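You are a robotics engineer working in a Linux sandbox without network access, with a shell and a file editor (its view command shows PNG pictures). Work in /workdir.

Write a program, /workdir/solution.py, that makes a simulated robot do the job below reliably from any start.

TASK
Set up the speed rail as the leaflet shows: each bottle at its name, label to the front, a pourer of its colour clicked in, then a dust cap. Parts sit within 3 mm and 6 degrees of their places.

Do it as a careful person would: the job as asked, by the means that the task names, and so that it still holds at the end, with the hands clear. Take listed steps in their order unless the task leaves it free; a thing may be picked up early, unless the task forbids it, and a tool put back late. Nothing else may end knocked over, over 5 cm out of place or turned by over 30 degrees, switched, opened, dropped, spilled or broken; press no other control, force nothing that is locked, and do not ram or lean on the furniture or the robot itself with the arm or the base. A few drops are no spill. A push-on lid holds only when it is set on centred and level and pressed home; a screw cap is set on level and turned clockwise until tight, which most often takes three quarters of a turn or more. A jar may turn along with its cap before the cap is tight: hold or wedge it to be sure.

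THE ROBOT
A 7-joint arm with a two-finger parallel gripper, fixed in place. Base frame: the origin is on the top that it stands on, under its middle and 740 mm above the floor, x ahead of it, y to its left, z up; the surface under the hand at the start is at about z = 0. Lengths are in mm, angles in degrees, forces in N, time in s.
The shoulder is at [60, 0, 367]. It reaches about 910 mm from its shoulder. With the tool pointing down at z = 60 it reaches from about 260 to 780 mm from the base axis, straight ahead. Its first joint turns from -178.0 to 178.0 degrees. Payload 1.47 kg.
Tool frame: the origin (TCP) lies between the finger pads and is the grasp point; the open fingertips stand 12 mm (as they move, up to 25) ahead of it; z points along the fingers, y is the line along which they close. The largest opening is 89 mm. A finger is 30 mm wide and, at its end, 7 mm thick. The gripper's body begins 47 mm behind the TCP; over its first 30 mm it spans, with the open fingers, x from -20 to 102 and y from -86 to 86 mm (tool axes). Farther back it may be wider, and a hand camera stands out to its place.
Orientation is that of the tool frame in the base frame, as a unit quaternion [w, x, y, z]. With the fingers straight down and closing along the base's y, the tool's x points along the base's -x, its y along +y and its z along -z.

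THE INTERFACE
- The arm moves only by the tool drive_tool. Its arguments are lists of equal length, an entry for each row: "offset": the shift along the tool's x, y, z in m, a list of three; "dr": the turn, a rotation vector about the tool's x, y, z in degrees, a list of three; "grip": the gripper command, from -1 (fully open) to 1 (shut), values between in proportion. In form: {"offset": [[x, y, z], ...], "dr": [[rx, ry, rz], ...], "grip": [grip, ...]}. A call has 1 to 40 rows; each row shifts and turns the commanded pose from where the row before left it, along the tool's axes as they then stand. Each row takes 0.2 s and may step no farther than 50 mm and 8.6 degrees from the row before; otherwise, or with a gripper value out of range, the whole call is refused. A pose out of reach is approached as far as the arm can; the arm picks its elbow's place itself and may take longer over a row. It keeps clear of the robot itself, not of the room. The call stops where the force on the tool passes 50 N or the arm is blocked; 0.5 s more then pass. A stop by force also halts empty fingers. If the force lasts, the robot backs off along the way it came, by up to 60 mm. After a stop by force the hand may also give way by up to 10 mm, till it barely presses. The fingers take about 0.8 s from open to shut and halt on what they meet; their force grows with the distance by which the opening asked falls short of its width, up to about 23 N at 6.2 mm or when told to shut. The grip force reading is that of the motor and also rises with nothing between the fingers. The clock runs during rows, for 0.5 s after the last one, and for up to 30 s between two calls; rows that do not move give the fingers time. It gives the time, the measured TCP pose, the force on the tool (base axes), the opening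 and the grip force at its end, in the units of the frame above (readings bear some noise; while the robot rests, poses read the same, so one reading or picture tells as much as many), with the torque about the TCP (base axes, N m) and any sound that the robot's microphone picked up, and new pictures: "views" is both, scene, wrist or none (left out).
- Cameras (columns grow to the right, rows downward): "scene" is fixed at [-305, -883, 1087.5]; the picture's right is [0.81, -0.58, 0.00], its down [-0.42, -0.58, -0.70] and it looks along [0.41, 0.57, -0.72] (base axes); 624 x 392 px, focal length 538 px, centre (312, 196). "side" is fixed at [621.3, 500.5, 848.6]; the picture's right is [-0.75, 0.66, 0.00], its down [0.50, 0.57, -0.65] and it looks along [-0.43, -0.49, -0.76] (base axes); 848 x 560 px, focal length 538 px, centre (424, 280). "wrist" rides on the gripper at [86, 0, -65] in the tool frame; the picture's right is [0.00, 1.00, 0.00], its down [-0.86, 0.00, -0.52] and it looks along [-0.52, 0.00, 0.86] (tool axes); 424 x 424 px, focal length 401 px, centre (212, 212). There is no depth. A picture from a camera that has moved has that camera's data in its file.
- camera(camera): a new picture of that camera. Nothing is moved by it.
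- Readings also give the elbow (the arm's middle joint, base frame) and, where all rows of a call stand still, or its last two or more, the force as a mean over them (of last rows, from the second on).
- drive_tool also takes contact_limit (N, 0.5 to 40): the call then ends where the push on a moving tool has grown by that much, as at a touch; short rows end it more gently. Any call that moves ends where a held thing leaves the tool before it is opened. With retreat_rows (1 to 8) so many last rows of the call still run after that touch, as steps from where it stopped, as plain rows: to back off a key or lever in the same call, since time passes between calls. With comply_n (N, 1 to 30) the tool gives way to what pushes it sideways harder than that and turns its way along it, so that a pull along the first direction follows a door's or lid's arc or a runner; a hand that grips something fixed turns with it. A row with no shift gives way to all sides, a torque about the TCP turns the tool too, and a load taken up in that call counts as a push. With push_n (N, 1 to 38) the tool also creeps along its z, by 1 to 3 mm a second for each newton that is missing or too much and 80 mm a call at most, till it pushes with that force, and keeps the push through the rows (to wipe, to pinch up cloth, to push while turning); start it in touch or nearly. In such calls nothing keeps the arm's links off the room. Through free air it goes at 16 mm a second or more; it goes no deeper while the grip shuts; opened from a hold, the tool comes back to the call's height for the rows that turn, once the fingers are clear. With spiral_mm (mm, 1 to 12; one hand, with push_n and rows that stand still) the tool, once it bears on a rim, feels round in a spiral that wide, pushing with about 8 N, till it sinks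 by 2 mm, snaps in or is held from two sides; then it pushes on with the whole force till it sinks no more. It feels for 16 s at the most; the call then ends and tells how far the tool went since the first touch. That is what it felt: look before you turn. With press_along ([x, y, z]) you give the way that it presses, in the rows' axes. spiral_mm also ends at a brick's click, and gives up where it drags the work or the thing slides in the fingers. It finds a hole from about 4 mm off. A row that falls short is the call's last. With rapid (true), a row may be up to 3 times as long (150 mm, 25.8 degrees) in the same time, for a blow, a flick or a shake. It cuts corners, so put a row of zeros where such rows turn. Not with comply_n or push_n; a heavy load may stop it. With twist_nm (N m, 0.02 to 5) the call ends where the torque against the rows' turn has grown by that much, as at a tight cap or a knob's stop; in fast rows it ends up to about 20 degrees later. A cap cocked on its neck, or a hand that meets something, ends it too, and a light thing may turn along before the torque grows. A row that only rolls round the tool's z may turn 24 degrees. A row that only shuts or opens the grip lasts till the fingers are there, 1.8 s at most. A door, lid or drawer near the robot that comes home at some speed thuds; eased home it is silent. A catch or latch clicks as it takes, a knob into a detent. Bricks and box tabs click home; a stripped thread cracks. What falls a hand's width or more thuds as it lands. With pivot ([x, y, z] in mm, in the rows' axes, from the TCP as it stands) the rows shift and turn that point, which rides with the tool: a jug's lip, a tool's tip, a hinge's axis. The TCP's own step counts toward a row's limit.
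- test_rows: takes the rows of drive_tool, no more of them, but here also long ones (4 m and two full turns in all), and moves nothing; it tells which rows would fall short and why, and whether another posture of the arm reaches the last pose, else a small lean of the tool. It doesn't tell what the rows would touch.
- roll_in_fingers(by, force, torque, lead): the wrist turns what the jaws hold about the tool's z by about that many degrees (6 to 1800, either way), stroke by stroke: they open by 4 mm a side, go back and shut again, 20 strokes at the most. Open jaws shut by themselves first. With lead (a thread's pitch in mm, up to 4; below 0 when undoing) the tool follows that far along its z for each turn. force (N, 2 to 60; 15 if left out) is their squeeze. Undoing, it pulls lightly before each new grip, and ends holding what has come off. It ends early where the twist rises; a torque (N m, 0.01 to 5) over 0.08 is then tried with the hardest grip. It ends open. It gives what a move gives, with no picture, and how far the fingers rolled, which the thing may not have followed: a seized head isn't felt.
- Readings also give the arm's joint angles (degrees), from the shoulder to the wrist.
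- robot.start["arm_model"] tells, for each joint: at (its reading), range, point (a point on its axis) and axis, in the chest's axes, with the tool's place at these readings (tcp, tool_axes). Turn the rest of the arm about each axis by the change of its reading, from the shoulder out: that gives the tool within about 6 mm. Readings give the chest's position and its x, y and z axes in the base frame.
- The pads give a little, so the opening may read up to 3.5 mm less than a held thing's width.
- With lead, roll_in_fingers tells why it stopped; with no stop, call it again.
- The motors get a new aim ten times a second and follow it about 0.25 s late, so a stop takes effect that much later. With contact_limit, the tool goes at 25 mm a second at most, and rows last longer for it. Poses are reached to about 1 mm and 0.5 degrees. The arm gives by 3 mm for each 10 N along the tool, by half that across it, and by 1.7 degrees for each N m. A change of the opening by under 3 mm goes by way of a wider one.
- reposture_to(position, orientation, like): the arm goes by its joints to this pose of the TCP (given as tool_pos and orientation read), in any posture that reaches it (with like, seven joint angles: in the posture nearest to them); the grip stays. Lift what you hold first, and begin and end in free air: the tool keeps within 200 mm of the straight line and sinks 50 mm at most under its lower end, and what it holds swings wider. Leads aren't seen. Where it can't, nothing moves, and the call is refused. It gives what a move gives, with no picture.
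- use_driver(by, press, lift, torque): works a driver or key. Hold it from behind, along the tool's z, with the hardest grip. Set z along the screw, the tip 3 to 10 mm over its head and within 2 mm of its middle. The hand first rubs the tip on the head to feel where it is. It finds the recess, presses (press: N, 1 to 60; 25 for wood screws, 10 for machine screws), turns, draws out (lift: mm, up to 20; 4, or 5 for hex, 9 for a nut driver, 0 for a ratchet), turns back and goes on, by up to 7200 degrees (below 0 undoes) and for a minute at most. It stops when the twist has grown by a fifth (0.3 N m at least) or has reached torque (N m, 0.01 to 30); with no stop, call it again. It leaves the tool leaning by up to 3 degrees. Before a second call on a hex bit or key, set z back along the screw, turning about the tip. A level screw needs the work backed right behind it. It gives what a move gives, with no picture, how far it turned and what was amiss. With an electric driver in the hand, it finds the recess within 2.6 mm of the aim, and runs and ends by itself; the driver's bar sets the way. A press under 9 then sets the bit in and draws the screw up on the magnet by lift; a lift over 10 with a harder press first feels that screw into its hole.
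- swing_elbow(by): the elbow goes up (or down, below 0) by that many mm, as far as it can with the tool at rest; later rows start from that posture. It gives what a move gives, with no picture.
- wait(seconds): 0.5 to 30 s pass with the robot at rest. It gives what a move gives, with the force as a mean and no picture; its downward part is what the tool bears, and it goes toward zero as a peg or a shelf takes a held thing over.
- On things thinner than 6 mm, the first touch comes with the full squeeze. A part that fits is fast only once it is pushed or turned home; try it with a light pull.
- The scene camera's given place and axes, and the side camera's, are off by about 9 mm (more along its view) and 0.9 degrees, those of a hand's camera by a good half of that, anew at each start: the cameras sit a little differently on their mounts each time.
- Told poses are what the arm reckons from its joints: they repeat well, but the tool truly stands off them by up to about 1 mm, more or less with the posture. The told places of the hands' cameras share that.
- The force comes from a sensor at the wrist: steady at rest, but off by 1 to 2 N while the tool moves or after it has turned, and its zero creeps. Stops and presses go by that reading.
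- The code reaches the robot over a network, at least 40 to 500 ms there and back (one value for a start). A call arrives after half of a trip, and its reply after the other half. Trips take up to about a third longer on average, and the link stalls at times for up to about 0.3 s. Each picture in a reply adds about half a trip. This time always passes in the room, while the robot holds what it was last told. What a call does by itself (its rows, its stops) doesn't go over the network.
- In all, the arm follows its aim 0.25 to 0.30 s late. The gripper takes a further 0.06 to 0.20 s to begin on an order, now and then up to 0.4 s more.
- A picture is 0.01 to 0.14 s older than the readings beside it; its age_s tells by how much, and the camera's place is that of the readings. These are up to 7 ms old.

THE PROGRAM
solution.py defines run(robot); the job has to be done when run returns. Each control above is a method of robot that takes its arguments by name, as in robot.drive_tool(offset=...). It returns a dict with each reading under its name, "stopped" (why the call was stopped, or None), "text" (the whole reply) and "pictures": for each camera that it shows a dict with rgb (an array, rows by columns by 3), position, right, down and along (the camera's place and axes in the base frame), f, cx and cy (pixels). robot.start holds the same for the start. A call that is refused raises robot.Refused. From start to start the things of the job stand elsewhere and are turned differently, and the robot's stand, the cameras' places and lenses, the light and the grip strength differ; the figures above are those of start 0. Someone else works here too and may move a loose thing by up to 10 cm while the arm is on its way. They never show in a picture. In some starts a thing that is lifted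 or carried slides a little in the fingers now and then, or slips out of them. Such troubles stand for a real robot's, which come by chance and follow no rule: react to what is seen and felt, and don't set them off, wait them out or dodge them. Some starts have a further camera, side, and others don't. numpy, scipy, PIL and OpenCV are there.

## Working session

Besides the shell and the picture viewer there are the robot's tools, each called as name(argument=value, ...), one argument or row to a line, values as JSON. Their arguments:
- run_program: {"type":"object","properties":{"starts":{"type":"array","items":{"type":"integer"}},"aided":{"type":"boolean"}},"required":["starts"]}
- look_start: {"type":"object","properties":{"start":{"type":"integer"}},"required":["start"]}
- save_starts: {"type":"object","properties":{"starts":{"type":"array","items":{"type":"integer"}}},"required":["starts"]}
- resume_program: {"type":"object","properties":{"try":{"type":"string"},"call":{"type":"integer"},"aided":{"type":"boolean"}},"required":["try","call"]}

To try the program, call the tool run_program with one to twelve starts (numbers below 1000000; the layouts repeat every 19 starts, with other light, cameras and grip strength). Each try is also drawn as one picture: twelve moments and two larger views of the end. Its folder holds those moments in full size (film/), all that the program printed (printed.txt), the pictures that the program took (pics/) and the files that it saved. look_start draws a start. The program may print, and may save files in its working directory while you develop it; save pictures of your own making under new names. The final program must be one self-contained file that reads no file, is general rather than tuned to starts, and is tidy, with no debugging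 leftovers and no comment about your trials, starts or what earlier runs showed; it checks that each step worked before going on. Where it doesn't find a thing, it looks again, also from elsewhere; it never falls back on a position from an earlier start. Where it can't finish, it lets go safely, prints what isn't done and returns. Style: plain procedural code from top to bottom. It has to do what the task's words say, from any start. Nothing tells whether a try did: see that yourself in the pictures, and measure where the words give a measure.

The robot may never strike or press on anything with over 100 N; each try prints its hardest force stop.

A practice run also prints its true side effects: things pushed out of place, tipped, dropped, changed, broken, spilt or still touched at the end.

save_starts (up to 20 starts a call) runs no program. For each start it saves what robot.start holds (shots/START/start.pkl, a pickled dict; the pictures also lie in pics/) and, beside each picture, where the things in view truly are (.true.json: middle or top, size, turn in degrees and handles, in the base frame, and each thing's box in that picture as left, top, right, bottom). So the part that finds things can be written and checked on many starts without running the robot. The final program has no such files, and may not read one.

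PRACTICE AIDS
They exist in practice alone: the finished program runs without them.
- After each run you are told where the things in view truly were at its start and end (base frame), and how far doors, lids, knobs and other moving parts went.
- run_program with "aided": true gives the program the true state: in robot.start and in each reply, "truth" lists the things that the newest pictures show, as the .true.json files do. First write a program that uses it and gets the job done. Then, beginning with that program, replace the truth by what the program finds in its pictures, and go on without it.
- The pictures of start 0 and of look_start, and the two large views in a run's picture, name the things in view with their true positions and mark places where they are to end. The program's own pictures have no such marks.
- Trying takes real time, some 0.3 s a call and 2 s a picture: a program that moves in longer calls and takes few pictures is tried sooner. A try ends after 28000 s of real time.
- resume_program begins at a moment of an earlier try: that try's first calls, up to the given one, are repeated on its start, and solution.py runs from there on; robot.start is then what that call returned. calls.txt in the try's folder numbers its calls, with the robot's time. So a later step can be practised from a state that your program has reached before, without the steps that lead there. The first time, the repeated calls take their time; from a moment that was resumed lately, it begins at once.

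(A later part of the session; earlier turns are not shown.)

run_program(
  starts=[53,54,55,56,58,59],
  aided=true,
)

```text
start 53: the program ran to its end; ended at 3287 s after 1959 calls; force stops 0; side effects: sr dust on the floor; sr dust on the floor; sr cola was dropped, not set down; sr lime was dropped, not set down; sr tonic was dropped, not set down; sr lemon was dropped, not set down; picture: runs/024_start53/film.png
truly, at the start (base frame, mm): speed rail middle [229.0, 102.0, 21.0], turned -104.0 degrees; cola syrup bottle middle [287.0, 380.0, 78.0], turned -76.0 degrees; dust cap middle [245.0, -385.0, 33.0], turned -61.0 degrees; orange syrup bottle middle [118.0, -176.0, 78.0], turned -130.0 degrees; dust cap middle [170.0, 473.0, 33.0], turned -84.0 degrees; berry syrup bottle middle [418.0, 367.0, 78.0], turned -75.0 degrees; dust cap middle [238.0, 495.0, 33.0], turned 86.0 degrees; lime syrup bottle middle [279.0, -179.0, 78.0], turned -62.0 degrees; dust cap middle [297.0, -356.0, 33.0], turned -61.0 degrees; tonic syrup bottle middle [396.0, -171.0, 78.0], turned -114.0 degrees; dust cap middle [350.0, -327.0, 33.0], turned -61.0 degrees; lemon syrup bottle middle [97.0, 394.0, 78.0], turned -77.0 degrees; dust cap middle [290.0, 485.0, 33.0], turned -84.0 degrees; brown pourer middle [219.0, -339.0, 37.0], turned -151.0 degrees; orange pourer middle [285.0, 538.0, 37.0], turned -174.0 degrees; red pourer middle [165.0, 526.0, 37.0], turned -174.0 degrees
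truly, at the end (base frame, mm): speed rail middle [229.0, 102.0, 21.0], turned -104.0 degrees; cola syrup bottle middle [272.0, 277.0, 84.0], turned -103.0 degrees; orange syrup bottle middle [255.0, 207.0, 84.0], turned -104.0 degrees; dust cap middle [6.0, 516.0, 9.0], turned -89.0 degrees; berry syrup bottle middle [238.0, 137.0, 84.0], turned -104.0 degrees; dust cap middle [302.0, 642.0, 9.0], turned -148.0 degrees; lime syrup bottle middle [220.0, 67.0, 84.0], turned -104.0 degrees; dust cap middle [-194.0, -771.0, -719.0], turned -23.0 degrees; tonic syrup bottle middle [203.0, -3.0, 84.0], turned -103.0 degrees; dust cap middle [203.0, -3.0, 195.0], turned -12.0 degrees; lemon syrup bottle middle [186.0, -72.0, 84.0], turned -102.0 degrees; dust cap middle [440.0, -75.0, 9.0], turned 7.0 degrees; brown pourer middle [272.0, 277.0, 175.0], turned -113.0 degrees; orange pourer middle [255.0, 207.0, 175.0], turned 156.0 degrees; red pourer middle [238.0, 137.0, 175.0], turned 133.0 degrees; green pourer middle [220.0, 67.0, 175.0], turned -48.0 degrees
lemon pourer: the pourer is no longer where it was
lemon pourer: the fingers did not close on the pourer
lemon cap: the hand can't get at it
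lime cap: the hand can't get at it
berry cap: the hand can't get at it
orange cap: the hand can't get at it
cola cap: the hand can't get at it
cola cap: the hand can't get at it
orange cap: the hand can't get at it
berry cap: the hand can't get at it
lime cap: the hand can't get at it
lemon cap: the hand can't get at it
Not done: cola cap, orange cap, berry cap, lime cap, lemon cap

start 54: the program ran to its end; ended at 2286 s after 1474 calls; force stops 0; side effects: none; picture: runs/024_start54/film.png
truly, at the start (base frame, mm): speed rail middle [262.0, -102.0, 21.0], turned -90.0 degrees; cola syrup bottle middle [289.0, 185.0, 78.0], turned -71.0 degrees; dust cap middle [263.0, -517.0, 33.0], turned -103.0 degrees; orange syrup bottle middle [68.0, -330.0, 78.0], turned -139.0 degrees; dust cap middle [198.0, 260.0, 33.0], turned -91.0 degrees; berry syrup bottle middle [374.0, 149.0, 78.0], turned -51.0 degrees; dust cap middle [240.0, 265.0, 33.0], turned -133.0 degrees; lime syrup bottle middle [367.0, -281.0, 78.0], turned -61.0 degrees; dust cap middle [307.0, -517.0, 33.0], turned 96.0 degrees; tonic syrup bottle middle [397.0, -384.0, 78.0], turned -68.0 degrees; dust cap middle [380.0, -544.0, 33.0], turned -103.0 degrees; lemon syrup bottle middle [-35.0, 429.0, 24.0], turned 155.0 degrees; dust cap middle [322.0, 268.0, 33.0], turned -33.0 degrees; brown pourer middle [275.0, -466.0, 37.0], turned 167.0 degrees; orange pourer middle [319.0, 310.0, 37.0], turned 179.0 degrees; red pourer middle [199.0, 313.0, 37.0], turned 179.0 degrees
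truly, at the end (base frame, mm): speed rail middle [262.0, -102.0, 21.0], turned -90.0 degrees; cola syrup bottle middle [263.0, 78.0, 84.0], turned -88.0 degrees; dust cap middle [264.0, -139.0, 195.0], turned 55.0 degrees; orange syrup bottle middle [263.0, 6.0, 84.0], turned -91.0 degrees; dust cap middle [262.0, -283.0, 195.0], turned -121.0 degrees; berry syrup bottle middle [263.0, -67.0, 84.0], turned -90.0 degrees; dust cap middle [264.0, 6.0, 195.0], turned -162.0 degrees; lime syrup bottle middle [263.0, -139.0, 84.0], turned -91.0 degrees; dust cap middle [263.0, 78.0, 195.0], turned 162.0 degrees; tonic syrup bottle middle [261.0, -210.0, 84.0], turned -93.0 degrees; dust cap middle [262.0, -210.0, 195.0], turned -20.0 degrees; lemon syrup bottle middle [261.0, -283.0, 84.0], turned -92.0 degrees; dust cap middle [263.0, -67.0, 195.0], turned -82.0 degrees; brown pourer middle [263.0, 78.0, 175.0], turned 168.0 degrees; orange pourer middle [263.0, 6.0, 175.0], turned 106.0 degrees; red pourer middle [263.0, -67.0, 175.0], turned 15.0 degrees
berry pourer: the fingers did not close on the pourer
berry pourer: the fingers did not close on the pourer
berry pourer: the fingers did not close on the pourer
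berry pourer: the pourer slipped out of the fingers
tonic pourer: the pourer does not go in
The speed rail is set up.

start 55: the program ran to its end; ended at 2531 s after 1556 calls; force stops 0; side effects: none; picture: runs/024_start55/film.png
truly, at the start (base frame, mm): speed rail middle [230.0, 100.0, 21.0], turned -80.0 degrees; cola syrup bottle middle [360.0, 264.0, 78.0], turned -101.0 degrees; dust cap middle [188.0, -334.0, 33.0], turned -115.0 degrees; orange syrup bottle middle [125.0, -204.0, 78.0], turned -79.0 degrees; dust cap middle [256.0, 423.0, 33.0], turned -82.0 degrees; berry syrup bottle middle [367.0, 343.0, 78.0], turned -77.0 degrees; dust cap middle [327.0, 446.0, 33.0], turned -51.0 degrees; lime syrup bottle middle [302.0, -180.0, 78.0], turned -57.0 degrees; dust cap middle [243.0, -360.0, 33.0], turned -115.0 degrees; tonic syrup bottle middle [419.0, -168.0, 78.0], turned 60.0 degrees; dust cap middle [297.0, -385.0, 33.0], turned -115.0 degrees; lemon syrup bottle middle [123.0, 394.0, 78.0], turned -157.0 degrees; dust cap middle [375.0, 440.0, 33.0], turned -82.0 degrees; brown pourer middle [211.0, -286.0, 37.0], turned 155.0 degrees; orange pourer middle [367.0, 492.0, 37.0], turned -172.0 degrees; red pourer middle [249.0, 476.0, 37.0], turned -172.0 degrees
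truly, at the end (base frame, mm): speed rail middle [229.0, 100.0, 21.0], turned -80.0 degrees; cola syrup bottle middle [199.0, 279.0, 84.0], turned -81.0 degrees; dust cap middle [262.0, -78.0, 195.0], turned 101.0 degrees; orange syrup bottle middle [212.0, 208.0, 84.0], turned -80.0 degrees; dust cap middle [237.0, 65.0, 195.0], turned -128.0 degrees; berry syrup bottle middle [224.0, 136.0, 84.0], turned -81.0 degrees; dust cap middle [213.0, 208.0, 195.0], turned -94.0 degrees; lime syrup bottle middle [236.0, 65.0, 84.0], turned -81.0 degrees; dust cap middle [250.0, -5.0, 195.0], turned -39.0 degrees; tonic syrup bottle middle [249.0, -5.0, 84.0], turned -80.0 degrees; dust cap middle [199.0, 279.0, 195.0], turned 2.0 degrees; lemon syrup bottle middle [261.0, -78.0, 84.0], turned -81.0 degrees; dust cap middle [225.0, 135.0, 195.0], turned -131.0 degrees; brown pourer middle [199.0, 279.0, 175.0], turned -158.0 degrees; orange pourer middle [212.0, 208.0, 175.0], turned -33.0 degrees; red pourer middle [224.0, 136.0, 175.0], turned -67.0 degrees
orange bottle: the bottle slipped out of the fingers
The speed rail is set up.

start 56: the program ran to its end; ended at 3326 s after 2058 calls; force stops 0; side effects: sr pourer cola on the floor; sr pourer berry on the floor; picture: runs/024_start56/film.png
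truly, at the start (base frame, mm): speed rail middle [238.0, 99.0, 21.0], turned -94.0 degrees; cola syrup bottle middle [366.0, 283.0, 78.0], turned -100.0 degrees; dust cap middle [201.0, -315.0, 33.0], turned -103.0 degrees; orange syrup bottle middle [107.0, -190.0, 78.0], turned -134.0 degrees; dust cap middle [268.0, 531.0, 33.0], turned 173.0 degrees; berry syrup bottle middle [346.0, 366.0, 78.0], turned -93.0 degrees; dust cap middle [331.0, 500.0, 33.0], turned -122.0 degrees; lime syrup bottle middle [372.0, -92.0, 78.0], turned -49.0 degrees; dust cap middle [260.0, -329.0, 33.0], turned -103.0 degrees; tonic syrup bottle middle [320.0, -180.0, 78.0], turned -100.0 degrees; dust cap middle [318.0, -343.0, 33.0], turned -103.0 degrees; lemon syrup bottle middle [93.0, 387.0, 78.0], turned -92.0 degrees; dust cap middle [364.0, 474.0, 33.0], turned -130.0 degrees; brown pourer middle [214.0, -264.0, 37.0], turned 167.0 degrees; orange pourer middle [410.0, 513.0, 37.0], turned 148.0 degrees; red pourer middle [308.0, 577.0, 37.0], turned 148.0 degrees
truly, at the end (base frame, mm): speed rail middle [238.0, 99.0, 21.0], turned -94.0 degrees; cola syrup bottle middle [291.0, 473.0, 24.0], turned -121.0 degrees; dust cap middle [233.0, 63.0, 195.0], turned 15.0 degrees; orange syrup bottle middle [244.0, 206.0, 84.0], turned -94.0 degrees; dust cap middle [282.0, -72.0, 9.0], turned -19.0 degrees; berry syrup bottle middle [242.0, 135.0, 84.0], turned -95.0 degrees; dust cap middle [331.0, 500.0, 33.0], turned -122.0 degrees; lime syrup bottle middle [234.0, 64.0, 84.0], turned -95.0 degrees; dust cap middle [223.0, -79.0, 195.0], turned 1.0 degrees; tonic syrup bottle middle [229.0, -9.0, 84.0], turned -90.0 degrees; dust cap middle [228.0, -9.0, 195.0],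 turned -46.0 degrees; lemon syrup bottle middle [224.0, -80.0, 84.0], turned -95.0 degrees; dust cap middle [364.0, 474.0, 33.0], turned -130.0 degrees; brown pourer middle [-1900.0, -872.0, -726.0], turned 51.0 degrees; orange pourer middle [244.0, 206.0, 175.0], turned -83.0 degrees; red pourer middle [519.0, 1038.0, -707.0], turned -71.0 degrees
cola bottle: the hand can't find it
cola bottle: the hand can't find it
lime pourer: the fingers did not close on the pourer
berry pourer: the hand can't find it
berry pourer: the hand can't find it
lime cap: the cap slipped out of the fingers
orange cap: the hand can't find it
orange cap: the hand can't find it
Not done: cola bottle, cola pourer, berry pourer, cola cap, orange cap, berry cap

start 58: the program ran to its end; ended at 2180 s after 1439 calls; force stops 0; side effects: none; picture: runs/024_start58/film.png
truly, at the start (base frame, mm): speed rail middle [215.0, 104.0, 21.0], turned -92.0 degrees; cola syrup bottle middle [299.0, 391.0, 78.0], turned -85.0 degrees; dust cap middle [293.0, -360.0, 33.0], turned -79.0 degrees; orange syrup bottle middle [116.0, -197.0, 78.0], turned -102.0 degrees; dust cap middle [281.0, 516.0, 33.0], turned -111.0 degrees; berry syrup bottle middle [426.0, 368.0, 78.0], turned 45.0 degrees; dust cap middle [337.0, 494.0, 33.0], turned -111.0 degrees; lime syrup bottle middle [266.0, -172.0, 78.0], turned -53.0 degrees; dust cap middle [348.0, -368.0, 33.0], turned 141.0 degrees; tonic syrup bottle middle [421.0, -175.0, 78.0], turned -121.0 degrees; dust cap middle [394.0, -341.0, 33.0], turned -86.0 degrees; lemon syrup bottle middle [107.0, 327.0, 78.0], turned -158.0 degrees; dust cap middle [393.0, 473.0, 33.0], turned -111.0 degrees; brown pourer middle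 [283.0, -308.0, 37.0], turned -169.0 degrees; orange pourer middle [412.0, 522.0, 37.0], turned 159.0 degrees; red pourer middle [300.0, 565.0, 37.0], turned 159.0 degrees
truly, at the end (base frame, mm): speed rail middle [215.0, 104.0, 21.0], turned -92.0 degrees; cola syrup bottle middle [221.0, 285.0, 84.0], turned -92.0 degrees; dust cap middle [210.0, -5.0, 195.0], turned -21.0 degrees; orange syrup bottle middle [221.0, 211.0, 84.0], turned -92.0 degrees; dust cap middle [222.0, 211.0, 195.0], turned 7.0 degrees; berry syrup bottle middle [217.0, 141.0, 84.0], turned -93.0 degrees; dust cap middle [212.0, 68.0, 195.0], turned -173.0 degrees; lime syrup bottle middle [212.0, 68.0, 84.0], turned -91.0 degrees; dust cap middle [207.0, -75.0, 195.0], turned -167.0 degrees; tonic syrup bottle middle [210.0, -5.0, 84.0], turned -92.0 degrees; dust cap middle [218.0, 142.0, 195.0], turned -40.0 degrees; lemon syrup bottle middle [207.0, -75.0, 84.0], turned -93.0 degrees; dust cap middle [285.0, 197.0, 9.0], turned -44.0 degrees; brown pourer middle [221.0, 285.0, 175.0], turned -82.0 degrees; orange pourer middle [221.0, 211.0, 175.0], turned -59.0 degrees; red pourer middle [217.0, 141.0, 175.0], turned -172.0 degrees
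berry pourer: the fingers did not close on the pourer
berry pourer: the fingers did not close on the pourer
berry pourer: the hand met something on its way down to the pourer
berry pourer: the fingers did not close on the pourer
cola cap: the hand can't find it
cola cap: the hand can't find it
Not done: cola cap

start 59: the program ran to its end; ended at 2103 s after 1398 calls; force stops 0; side effects: none; picture: runs/024_start59/film.png
truly, at the start (base frame, mm): speed rail middle [242.0, 99.0, 21.0], turned -106.0 degrees; cola syrup bottle middle [291.0, 372.0, 78.0], turned -73.0 degrees; dust cap middle [151.0, -332.0, 33.0], turned -105.0 degrees; orange syrup bottle middle [166.0, -182.0, 78.0], turned -111.0 degrees; dust cap middle [278.0, 475.0, 33.0], turned -85.0 degrees; berry syrup bottle middle [433.0, 370.0, 78.0], turned -106.0 degrees; dust cap middle [322.0, 488.0, 33.0], turned -42.0 degrees; lime syrup bottle middle [283.0, -182.0, 78.0], turned -97.0 degrees; dust cap middle [209.0, -347.0, 33.0], turned -105.0 degrees; tonic syrup bottle middle [426.0, -163.0, 78.0], turned -96.0 degrees; dust cap middle [255.0, -379.0, 33.0], turned 134.0 degrees; lemon syrup bottle middle [188.0, 370.0, 78.0], turned -94.0 degrees; dust cap middle [398.0, 485.0, 33.0], turned -85.0 degrees; brown pourer middle [165.0, -280.0, 37.0], turned 165.0 degrees; orange pourer middle [394.0, 538.0, 37.0], turned -175.0 degrees; red pourer middle [274.0, 528.0, 37.0], turned -175.0 degrees
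truly, at the end (base frame, mm): speed rail middle [242.0, 99.0, 21.0], turned -106.0 degrees; cola syrup bottle middle [294.0, 273.0, 84.0], turned -108.0 degrees; dust cap middle [191.0, -73.0, 195.0], turned -50.0 degrees; orange syrup bottle middle [273.0, 203.0, 84.0], turned -107.0 degrees; dust cap middle [355.0, 253.0, 9.0], turned -110.0 degrees; berry syrup bottle middle [251.0, 133.0, 84.0], turned -107.0 degrees; dust cap middle [230.0, 64.0, 195.0], turned -119.0 degrees; lime syrup bottle middle [230.0, 64.0, 84.0], turned -106.0 degrees; dust cap middle [212.0, -5.0, 195.0], turned -65.0 degrees; tonic syrup bottle middle [211.0, -4.0, 84.0], turned -107.0 degrees; dust cap middle [251.0, 134.0, 195.0], turned 178.0 degrees; lemon syrup bottle middle [191.0, -73.0, 84.0], turned -107.0 degrees; dust cap middle [273.0, 203.0, 195.0], turned 174.0 degrees; brown pourer middle [294.0, 273.0, 175.0], turned 153.0 degrees; orange pourer middle [273.0, 203.0, 175.0], turned 18.0 degrees; red pourer middle [251.0, 133.0, 175.0], turned 105.0 degrees
lemon bottle: the hand can't get at it
cola cap: the hand can't find it
cola cap: the hand can't find it
Not done: cola cap
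```

```bash
cd /workdir; ls; ls dev runs | head -120; wc -l dev/p*.py; cat dev/build.sh
```

```text
__pycache__
dev
pics
runs
shots
solution.py
start0
tmp
dev:
arm.py
base.py
build.sh
c1.py
c2.py
c3.py
c4.py
chk.py
drop.py
drop2.py
e1.py
e2.py
e3.py
e4.py
e5.py
ed.py
hooks.py
mkresume.py
mont.py
off.py
p0_head.py
p1_vision.py
p2_motion.py
p3_steps.py
resume.py
shots.py
t1.py
t10.py
t11.py
t12.py
t13.py
t14.py
t15.py
t16.py
t17.py
t18.py
t19.py
t2.py
t20.py
t21.py
t22.py
t23.py
t24.py
t25.py
t26.py
t27.py
t28.py
t29.py
t3.py
t30.py
t31.py
t32.py
t33.py
t4.py
t40.py
t41.py
t42.py
t43.py
t44.py
t45.py
t46.py
t47.py
t48.py
t49.py
t5.py
t50.py
t6.py
t7.py
t8.py
t9.py
vis.py

runs:
008_start0
008_start11
008_start2
008_start8
009_start12
009_start13
009_start14
009_start16
009_start17
009_start4
009_start6
010_start0
010_start3
010_start7
010_start9
012_start19
012_start21
012_start22
012_start24
012_start30
012_start31
012_start32
012_start35
013_start0
013_start19
013_start21
013_start24
013_start32
013_start35
013_start43
013_start48
014_start19
014_start41
014_start42
014_start44
014_start45
014_start47
017_start19
017_start41
017_start42
017_start44
017_start45
017_start48
022_start50
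022_start51
022_start52
  187 dev/p0_head.py
  478 dev/p1_vision.py
  251 dev/p2_motion.py
  554 dev/p3_steps.py
 1470 total
#!/bin/bash
cd /workdir/dev; cat p[0-9]_*.py "$@" > ../solution.py; python -m py_compile ../solution.py; wc -l ../solution.py
```

```bash
cd /workdir; cat dev/p0_head.py dev/p1_vision.py | head -420
```

```text
"""Set up the speed rail: six bottles, then their pourers, then the dust caps.

Lengths are in mm, angles in degrees, places in the base frame. A part is a dict
with its kind, its colour, the middle of its underside (foot) and its axis. The
hand's attitude is a heading (the way its camera side faces), a lean (of the
wrist toward that side) and a cant (sideways); in grasps it has no cant.
"""
from contextlib import suppress
from itertools import product

import cv2
import numpy as np
from scipy import ndimage
from scipy.optimize import least_squares
from scipy.spatial.distance import cdist
from scipy.spatial.transform import Rotation

# The leaflet's order, from left to right as seen from the front.
SYRUPS = ['cola', 'orange', 'berry', 'lime', 'tonic', 'lemon']
COLOURS = ['brown', 'orange', 'red', 'green', 'blue', 'yellow']
# Hue, its spread, and the least saturation of a pale and of a plain surface.
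HUES = dict(brown=(23, 18, 0.09, 0.24), orange=(22, 12, 0.33, 0.5), red=(-4, 13, 0.24, 0.42),
            green=(115, 40, 0.15, 0.3), blue=(220, 25, 0.2, 0.38), yellow=(50, 12, 0.34, 0.52))
BROWN_PLASTIC = (4, 26, 0.1, 0.1)

RAIL_SIZE = np.array([444.0, 84.0, 42.0])
WELL_PITCH, WELL_RADIUS = 72.0, 27.5
TRAY_SIZE = np.array([180.0, 100.0, 12.0])
TRAY_PITCH, TRAY_ROW = 60.0, 26.0
LABEL_HALF_ANGLE = 66.7
LEAFLET_SIZE = (425.0, 305.0)

# Each kind of part is a solid of revolution; heights count from its foot.
#   solid: (height, radius) along the opaque body    flanks: the same at both ends of straight sides
#   rims: its sharp circles                          sole, shank: rims and flanks that show only when it lies
#   core: (from, to, radius) of the coloured piece   balls: spheres that make up its bulk
#   least: the merit that a find needs               seat: the foot's height once it is in place
#   standing: (TCP height, width) of the grasp       lying: (pad height, width, depth under the axis)
#   holds: (pad height, width, turn of the hand) of the grasps that will do to shift it while it lies
SHAPES = {
    'bottle': dict(solid=[(0, 21.5), (4, 24.5), (100, 25), (112, 23.5)], length=156,
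                   flanks=[(45, 25.3, 98, 25.8), (133, 12.3, 147, 12.3)],
                   rims=[(112, 23.5), (156, 13.5)], sole=[(0, 21.5)], shank=[(10, 24.8, 40, 25.2)], core=(2, 112, 24),
                   balls=[(18, 27), (46, 27), (74, 27), (102, 27), (130, 15), (146, 15)],
                   least=0.3, seat=6.0, standing=(159, 26.5), lying=(70, 51, 21),
                   holds=[(70, 51, 0), (48, 51, 0), (88, 51, 0)]),
    'pourer': dict(solid=[(0, 7.5), (19.7, 8), (19.8, 13.5), (30.3, 13.5), (32, 12), (32.1, 5.2), (66, 3)], length=66,
                   flanks=[(21, 13.55, 29, 13.55), (42, 4.6, 53, 3.9), (55, 3.8, 63, 3.3)],
                   rims=[(19.8, 13.6), (30.3, 13.6), (66, 2.1)], sole=[(0.3, 7.5)], shank=[(2, 7.8, 9, 8), (11, 8, 18, 8.2)],
                   core=(20, 31, 13.5), balls=[(8, 9), (26, 15), (43, 6), (53, 5), (62, 5)],
                   least=0.36, seat=142.0, standing=(41, 27.5), lying=(25.5, 27.5, 10),
                   holds=[(25.5, 27.5, 0), (33, 66, 90), (54, 9, 0)]),
    'cap': dict(solid=[(0, 9.2), (39, 9.25), (41, 8)], length=41,
                flanks=[(2, 9.27, 36, 9.27)],
                rims=[(0, 9.15), (39.9, 8.95)], sole=[], shank=[], core=(0, 41, 9.25),
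                balls=[(8, 10), (21, 10), (34, 10)],
                least=0.4, seat=174.0, standing=(43, 18.5), lying=(25, 18.5, 7),
                holds=[(20, 18.5, 0), (20.5, 41, 90), (5, 18.5, 0), (36, 18.5, 0)]),
}
COLLAR_HOLD = (171, 27)

UP = np.array([0.0, 0.0, 1.0])
SHOULDER = np.array([60.0, 0.0, 367.0])
PLATE = np.array([5.0, 43.5, 50.0]), np.eye(3), np.array([135.0, 173.5, 50.0])
POLE = np.array([-95.0, 178.0, 600.0]), np.eye(3), np.array([30.0, 30.0, 500.0])
CRUISE_HEIGHT, SWEEP_RADIUS, EASY_REACH = 360.0, 340.0, 420.0
OPEN, GAPE = 88.8, 16.0
EYE = np.array([86.0, 0.0, -65.0])
GAZE = np.array([-0.517, 0.0, 0.856])

# What is known so far of the robot and of the room.
hand = {}
room = {}


# ---------------------------------------------------------------- geometry

def unit(v):
    return v / np.maximum(np.linalg.norm(v, axis=-1, keepdims=True), 1e-9)


def wrap(angle):
    return (angle + 180) % 360 - 180


def ramp(x, low, high):
    return np.clip((x - low) / (high - low), 0, 1)


def without(things, skip):
    return [thing for thing in things if not any(thing is other for other in skip)]


def toward(angle):
    a = np.radians(angle)
    return np.stack([np.cos(a), np.sin(a), np.zeros_like(a)], -1)


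def bearing(v):
    return np.degrees(np.arctan2(v[..., 1], v[..., 0]))


def span(v):
    """Length of v as seen from above."""
    return np.hypot(v[..., 0], v[..., 1])


def azimuth(p):
    return bearing(p - SHOULDER)


def at_height(p, z):
    return p * np.array([1.0, 1.0, 0.0]) + np.multiply.outer(z, UP)


def polar(angle, radius, z):
    return at_height(SHOULDER + np.expand_dims(radius, -1) * toward(angle), z)


def turn(vector):
    return Rotation.from_rotvec(vector, degrees=True).as_matrix()


def angle_about(axis, start, end):
    return np.degrees(np.arctan2((np.cross(start, end) * axis).sum(-1), (start * end).sum(-1)))


def attitude(heading, lean, cant=0.0):
    angles = np.stack(np.broadcast_arrays(heading, cant, lean), -1)
    return Rotation.from_euler('ZXY', angles, degrees=True).as_matrix() * [1, -1, -1]


def heading_of(rotation):
    return bearing(rotation[..., 1]) + 90


def lean_for(upward):
    """The lean at which this direction in the tool's axes points up."""
    return np.degrees(np.arctan2(-upward[0], -upward[2]))


def box_distance(points, box):
    centre, axes, half = box
    beyond = np.abs((points - centre) @ axes) - half
    return np.linalg.norm(np.maximum(beyond, 0), axis=-1) + np.minimum(beyond.max(-1), 0)


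def middle(part):
    low, high, _ = SHAPES[part['kind']]['core']
    return part['foot'] + part['axis'] * (low + high) / 2


def end_for_end(part):
    return dict(part, foot=2 * middle(part) - part['foot'], axis=-part['axis'])


def tilt(part):
    return np.degrees(np.arccos(np.clip(part['axis'][2], -1, 1)))


def balls_of(part):
    heights, radii = np.array(SHAPES[part['kind']]['balls'], float).T
    return np.column_stack([part['foot'] + heights[:, None] * part['axis'], radii])


def into_tool(part, place, rotation):
    return dict(part, foot=(part['foot'] - place) @ rotation, axis=part['axis'] @ rotation)


def out_of_tool(part, place, rotation):
    return dict(part, foot=place + rotation @ part['foot'], axis=rotation @ part['axis'])


def wells(rail):
    """Middles of the six wells' mouths for a rail at (x, y, yaw)."""
    return at_height(rail, RAIL_SIZE[2]) + toward(rail[2]) * WELL_PITCH * (np.arange(6)[:, None] - 2.5)


def rail_box(rail):
    return at_height(rail, RAIL_SIZE[2] / 2), turn(UP * rail[2]), RAIL_SIZE / 2


def finger_reach(opening):
    """How far the fingertips stand ahead of the TCP."""
    return 25.3 - 13.3 * (opening / OPEN) ** 3


# ---------------------------------------------------------------- pictures

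def make_view(picture, position, rotation, opening, distance):
    """A hand-camera picture with its told pose and a mask of what the fingers leave free."""
    axes = Rotation.from_matrix(np.array([picture['right'], picture['down'], picture['along']]).T).as_matrix()
    view = dict(rgb=np.asarray(picture['rgb'], np.float32), axes=axes, f=picture['f'],
                place=position + axes @ [0, -40.0, -100.1], tool=(position, rotation), scale=picture['f'] / distance,
                centre=np.array([picture['cx'], picture['cy']]) - 0.5)
    view['free'] = np.ones(view['rgb'].shape[:2], np.float32)
    tip = finger_reach(opening)
    for side in (-1, 1):
        for inner, outer, back, front in ((-1, 9, -38, 1), (3, 18, -45, -15), (-1, 60, -60, -36)):
            box = np.array([[x, side * (opening / 2 + y), tip + z]
                            for x in (-16, 16) for y in (inner, outer) for z in (back, front)])
            corners = project(view, position + box @ rotation.T)
            cv2.fillConvexPoly(view['free'], cv2.convexHull(corners.astype(np.int32)), 0)
    return view


def camera_pose(view, mount=None):
    mount = room['mount'] if mount is None else mount
    return view['place'] + view['axes'] @ mount[:3], view['axes'] @ turn(mount[3:])


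def project(view, points, mount=None):
    eye, axes = camera_pose(view, mount)
    local = (points - eye) @ axes
    return view['centre'] + view['f'] * local[..., :2] / np.maximum(local[..., 2:], 1)


def sample(image, pixels):
    where = [pixels[..., 1], pixels[..., 0]]
    if image.ndim == 2:
        return ndimage.map_coordinates(image, where, order=1)
    return np.stack([ndimage.map_coordinates(image[..., k], where, order=1, mode='nearest') for k in range(3)], -1)


def table_white(views):
    pixels = np.concatenate([view['rgb'][::4, ::4].reshape(-1, 3) for view in views])
    light = pixels.sum(1)
    low, high = np.percentile(light, [50, 90])
    return np.median(pixels[(light >= low) & (light <= high)], 0)


def colour_map(view, kind, colour, upright):
    """How well each pixel fits such a part, from 0 to 1. Upright bottles mirror the table and look pale."""
    key = kind, colour, bool(upright and kind == 'bottle')
    if key not in view:
        rgb = cv2.GaussianBlur(view['rgb'], (0, 0), 1.0) / room['white']
        hue, sat, val = cv2.split(cv2.cvtColor(rgb.astype(np.float32), cv2.COLOR_RGB2HSV))
        ground = ndimage.grey_closing(val, int(3.6 * SHAPES[kind]['core'][2] * view['scale']))
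        darker = ramp(val / (ground + 0.01), 0.85, 0.68)
        if colour == 'black':
            fit = darker * ramp(val, 0.6, 0.45) * ramp(sat * val, 0.11, 0.07)
        else:
            centre, width, pale, strong = BROWN_PLASTIC if (kind, colour) == ('pourer', 'brown') else HUES[colour]
            least = pale if key[2] else strong
            fit = ramp(np.abs(wrap(hue - centre)), 1.2 * width, 0.8 * width) * ramp(sat, 0.75 * least, 1.2 * least)
        if colour == 'brown':
            fit *= (0.4 + 0.6 * darker) * ramp(val, 0.8, 0.63) * ramp(sat * val, 0.38, 0.29)
        if colour == 'orange':
            fit *= ramp(sat * val, 0.18, 0.26)
        view[key] = ndimage.grey_closing(fit, int(22 * view['scale'])) if kind == 'bottle' else fit
    return view[key]


def edge_profiles(view, points, tangents, reach):
    """Pixels and normals of outline points, with the edge strength at half-pixel steps across them."""
    pixels = project(view, points)
    along = unit(project(view, points + 0.2 * tangents) - pixels)
    normals = along[:, ::-1] * [1, -1]
    steps = np.arange(-2 * reach, 2 * reach + 1) / 2
    lines = pixels[:, None] + steps[:, None] * normals[:, None]
    rgb = sum(sample(view['rgb'], lines + k * along[:, None]) for k in (-1, 0, 1)) / 3
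    slope = ndimage.gaussian_filter1d(np.sqrt(rgb / room['white'] + 0.02), 1.4, axis=1, order=1, mode='nearest')
    return pixels, normals, 100 * np.linalg.norm(slope, axis=2) * sample(view['free'], lines)


def nearest_edges(strength, expected, width):
    """For each profile, the offset of the best edge near the expected one, and a weight for it."""
    steps = (np.arange(1, strength.shape[1] - 1) - strength.shape[1] // 2) / 2
    left, mid, right = strength[:, :-2], strength[:, 1:-1], strength[:, 2:]
    miss = (steps - np.reshape(expected, (-1, 1))) / width
    worth = mid * (mid > left) * (mid >= right) * (left * right > 0) * np.exp(-miss ** 2 / 2) * (np.abs(miss) < 2)
    best = np.arange(len(mid)), worth.argmax(1)
    bend = np.minimum(left[best] - 2 * mid[best] + right[best], -1e-6)
    offsets = steps[best[1]] + np.clip((left[best] - right[best]) / bend / 4, -0.25, 0.25)
    return offsets, ramp(mid[best], 0.5, 2.0) * (worth[best] > 0)


# ---------------------------------------------------------------- the rail, the camera's mount, the leaflet

def find_rail(views):
    """The rail's (x, y, yaw) from its row of six round wells, or None."""
    cell = 2.0
    xs, ys = np.arange(-200, 800, cell), np.arange(-700, 700, cell)
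    plane = np.stack(np.meshgrid(xs, ys, RAIL_SIZE[2:], indexing='ij'), -1)[:, :, 0]
    total, count = 0, 0.5
    for view in views:
        pixels = project(view, plane)
        grey = sample(np.log(view['rgb'].mean(2) / room['white'].mean() + 0.1), pixels)
        free = ndimage.minimum_filter(sample(view['free'], pixels), 7)
        slope = np.stack([ndimage.gaussian_filter(grey, 1.2, order=o) * free for o in ((1, 0), (0, 1))], -1)
        sharp, across, ring = ramp(span(slope), 0.006, 0.02), unit(slope), 0
        for ray in toward(np.arange(0, 360, 15.0))[:, :2]:
            shift = np.round(-ray * WELL_RADIUS / cell).astype(int)
            ring = ring + np.roll(sharp * ramp(np.abs(across @ ray), 0.88, 0.97), shift, (0, 1)) / 24
        whole = ndimage.minimum_filter(free, int(1.5 * WELL_RADIUS / cell))
        total, count = total + whole * ndimage.maximum_filter(ring, 13), count + whole
    roundness = ndimage.gaussian_filter(total / count, 2.5)
    best, rail, yaws = 0.18, None, np.arange(0, 360, 0.5)
    for peak in np.argwhere((roundness == ndimage.maximum_filter(roundness, 15)) & (roundness > 0.3)):
        for first in range(3):
            row = peak + toward(yaws)[:, None, :2] * (np.arange(0, 5.1, 0.5)[:, None] - first) * WELL_PITCH / cell
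            along = sample(roundness, row[..., ::-1])
            scores = (along[:, ::2].mean(1) + along[:, ::2].min(1)) / 2 - along[:, 1::2].mean(1)
            k = scores.argmax()
            if scores[k] > best:
                best, rail = scores[k], np.append(row[k].mean(0) * cell + [xs[0], ys[0]], yaws[k])
    if rail is not None:
        rail[2] = wrap(rail[2] + 180 * (abs(wrap(rail[2] + 90 - azimuth(at_height(rail, 0)))) > 90))
    return rail


def calibrate(views, doubt=1.0):
    """Fit the rail and the camera's mount together, to the empty wells' rims and the open fingers' edges.

    The doubt scales how far the mount may still be off. Tells whether the fit was good; only then it is taken over.
    """
    angles = np.arange(0, 6 * 360, 7.5)
    empty = np.repeat([('bottle', well) not in room['seated'] for well in range(6)], len(angles) // 6)
    still = dict(views[0], rgb=np.median([view['rgb'] for view in views], 0))
    still['free'] = np.ones_like(still['free'])
    position, rotation = still['tool']
    marks = np.array([[(15, side * (47.5 + k), 10.7), (3 * k, side * 43.35, 9)]
                      for side in (-1, 1) for k in (-1, 0, 1)]).reshape(-1, 3) @ rotation.T + position
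    mark_lines = np.tile(rotation.T[[1, 0]], (6, 1))
    guess = start = np.append(room['mount'], room['rail'])
    leeway = np.append(doubt * np.repeat([8, 0.8], 3), [20, 20, 2])

    def rims(rail):
        return np.repeat(wells(rail), len(angles) // 6, 0) + WELL_RADIUS * toward(rail[2] + angles)

    def misfit(x):
        return np.concatenate([(x - start) / leeway] + [
            ((project(view, marks if view is still else rims(x[6:]), x[:6]) - found) * normals).sum(1) * weights
            for view, found, normals, weights in seen])

    for width in (12, 8, 5, 3, 2, 2):
        room['mount'], rail = guess[:6], guess[6:]
        seen, rays = [], toward(rail[2] + angles)
        for view in views + [still]:
            points, lines = (marks, mark_lines) if view is still else (rims(rail), np.cross(UP, rays))
            reach = max(width, 6) if view is still else width
            pixels, normals, strength = edge_profiles(view, points, lines, reach + 2)
            offsets, weights = nearest_edges(strength, 0, reach)
            weights = weights * ((width < 8) / 2 if view is still else empty)
            if view is not still and width < 4:
                weights = weights * ((unit(camera_pose(view)[0] - points) * rays).sum(1) > -0.1) / 2
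            seen.append((view, pixels + offsets[:, None] * normals, normals, weights))
        fit = least_squares(misfit, guess, x_scale=leeway, loss='soft_l1', f_scale=width / 8)
        guess, errors = fit.x, np.abs(fit.fun[fit.fun != 0])
    good = len(errors) > 12 + empty.sum() and np.median(errors) < 0.2 and np.linalg.norm(guess[:3]) < 40
    room['mount'], room['rail'] = np.split(guess if good else start, [6])
    return good


def raised_spots(views):
    """Places above the table of the small marks that two neighbouring views both show."""
    sift, seen, spots = cv2.SIFT_create(800, contrastThreshold=0.02), [], [np.zeros((0, 3))]
    for view in views:
        grey = np.clip((view['rgb'] / room['white']).mean(2) * 200, 0, 255).astype(np.uint8)
        marks, looks = sift.detectAndCompute(grey, view['free'].astype(np.uint8))
        if marks:
            eye, axes = camera_pose(view)
            rays = np.array([np.append(mark.pt - view['centre'], view['f']) for mark in marks]) @ axes.T
            seen.append((eye, unit(rays), unit(looks)))
    for (eye_a, rays_a, looks_a), (eye_b, rays_b, looks_b) in zip(seen, seen[1:]):
        planes = unit(np.cross(eye_b - eye_a, rays_a))
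        alike = looks_a @ looks_b.T * (np.abs(planes @ rays_b.T) < 0.006)
        rays_b = rays_b[alike.argmax(1)]
        crossing = np.cross(rays_a, rays_b)
        depths = (np.cross(eye_b - eye_a, rays_b) * crossing).sum(1) / ((crossing ** 2).sum(1) + 1e-12)
        spots.append((eye_a + depths[:, None] * rays_a)[alike.max(1) > 0.75])
    spots = np.concatenate(spots)
    return spots[(spots[:, 2] > 15) & (spots[:, 2] < 300) & (span(spots - SHOULDER) > 300)]


def find_leaflet(views):
    """The slanted board of the leaflet as a box (middle, axes, half sizes), or None."""
    spots, flat = raised_spots(views), []
    if len(spots) < 20:
        return None
    for a, b, c in spots[np.random.default_rng(0).integers(len(spots), size=(1500, 3))]:
        normal = unit(np.cross(b - a, c - a))
        near = spots[np.abs((spots - a) @ normal) < 3]
        if 0.3 < abs(normal[2]) < 0.7 and len(near) > len(flat):
            flat = near
    if len(flat) < 20:
        return None
    flat = flat[np.argsort(np.sort(cdist(flat, flat), 1)[:, 4])[:int(0.92 * len(flat))]]
    normal = np.linalg.svd(flat - flat.mean(0))[2][2]
    normal = normal * np.sign(normal[2])
    across = unit(np.cross(UP, normal))
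    upward = np.cross(normal, across)
    places = (flat - flat.mean(0)) @ across
    centre = flat.mean(0) + across * (places.min() + places.max()) / 2
    centre += upward * (LEAFLET_SIZE[1] / 2 - centre[2] / upward[2])
    half_width = max(LEAFLET_SIZE[0] - 20 - np.ptp(places) / 2, LEAFLET_SIZE[0] / 2)
    return centre, np.array([across, upward, normal]).T, np.array([half_width + 10, LEAFLET_SIZE[1] / 2, 4])


# ---------------------------------------------------------------- finding and measuring parts

def colour_scores(kind, colour, middles, axes, views):
    """For each guess, how much more of the colour lies inside the core's outline than around it."""
    low, high, radius = SHAPES[kind]['core']
    half = (high - low) / 2
    arc = np.radians([20, 65, 115, 160, 200, 245, 295, 340])
    sideways = np.append(np.cos(arc), [1, 1, 1, -1, -1, -1])[:, None]
    endways = np.append(np.sin(arc), np.zeros(6))[:, None]
    lengthways = np.append(np.sign(np.sin(arc)), [-0.6, 0, 0.6] * 2)[:, None]
    total, count = 0, 0.15
    for view in views:
        sight = unit(camera_pose(view)[0] - middles)
        side = unit(np.cross(axes, sight))
        end = np.cross(axes, side) * np.sign((axes * sight).sum(1, keepdims=True))
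        fit, means, shares = colour_map(view, kind, colour, np.all(axes[:, 2] > 0.85)), [], []
        for margins in ((-0.6, -0.22), (0.3,)):
            points = np.concatenate([
                middles[:, None] + axes[:, None] * lengthways * max(half + m * radius, 0)
                + (side[:, None] * sideways + end[:, None] * endways) * radius * (1 + m) for m in margins], 1)
            pixels = project(view, points)
```

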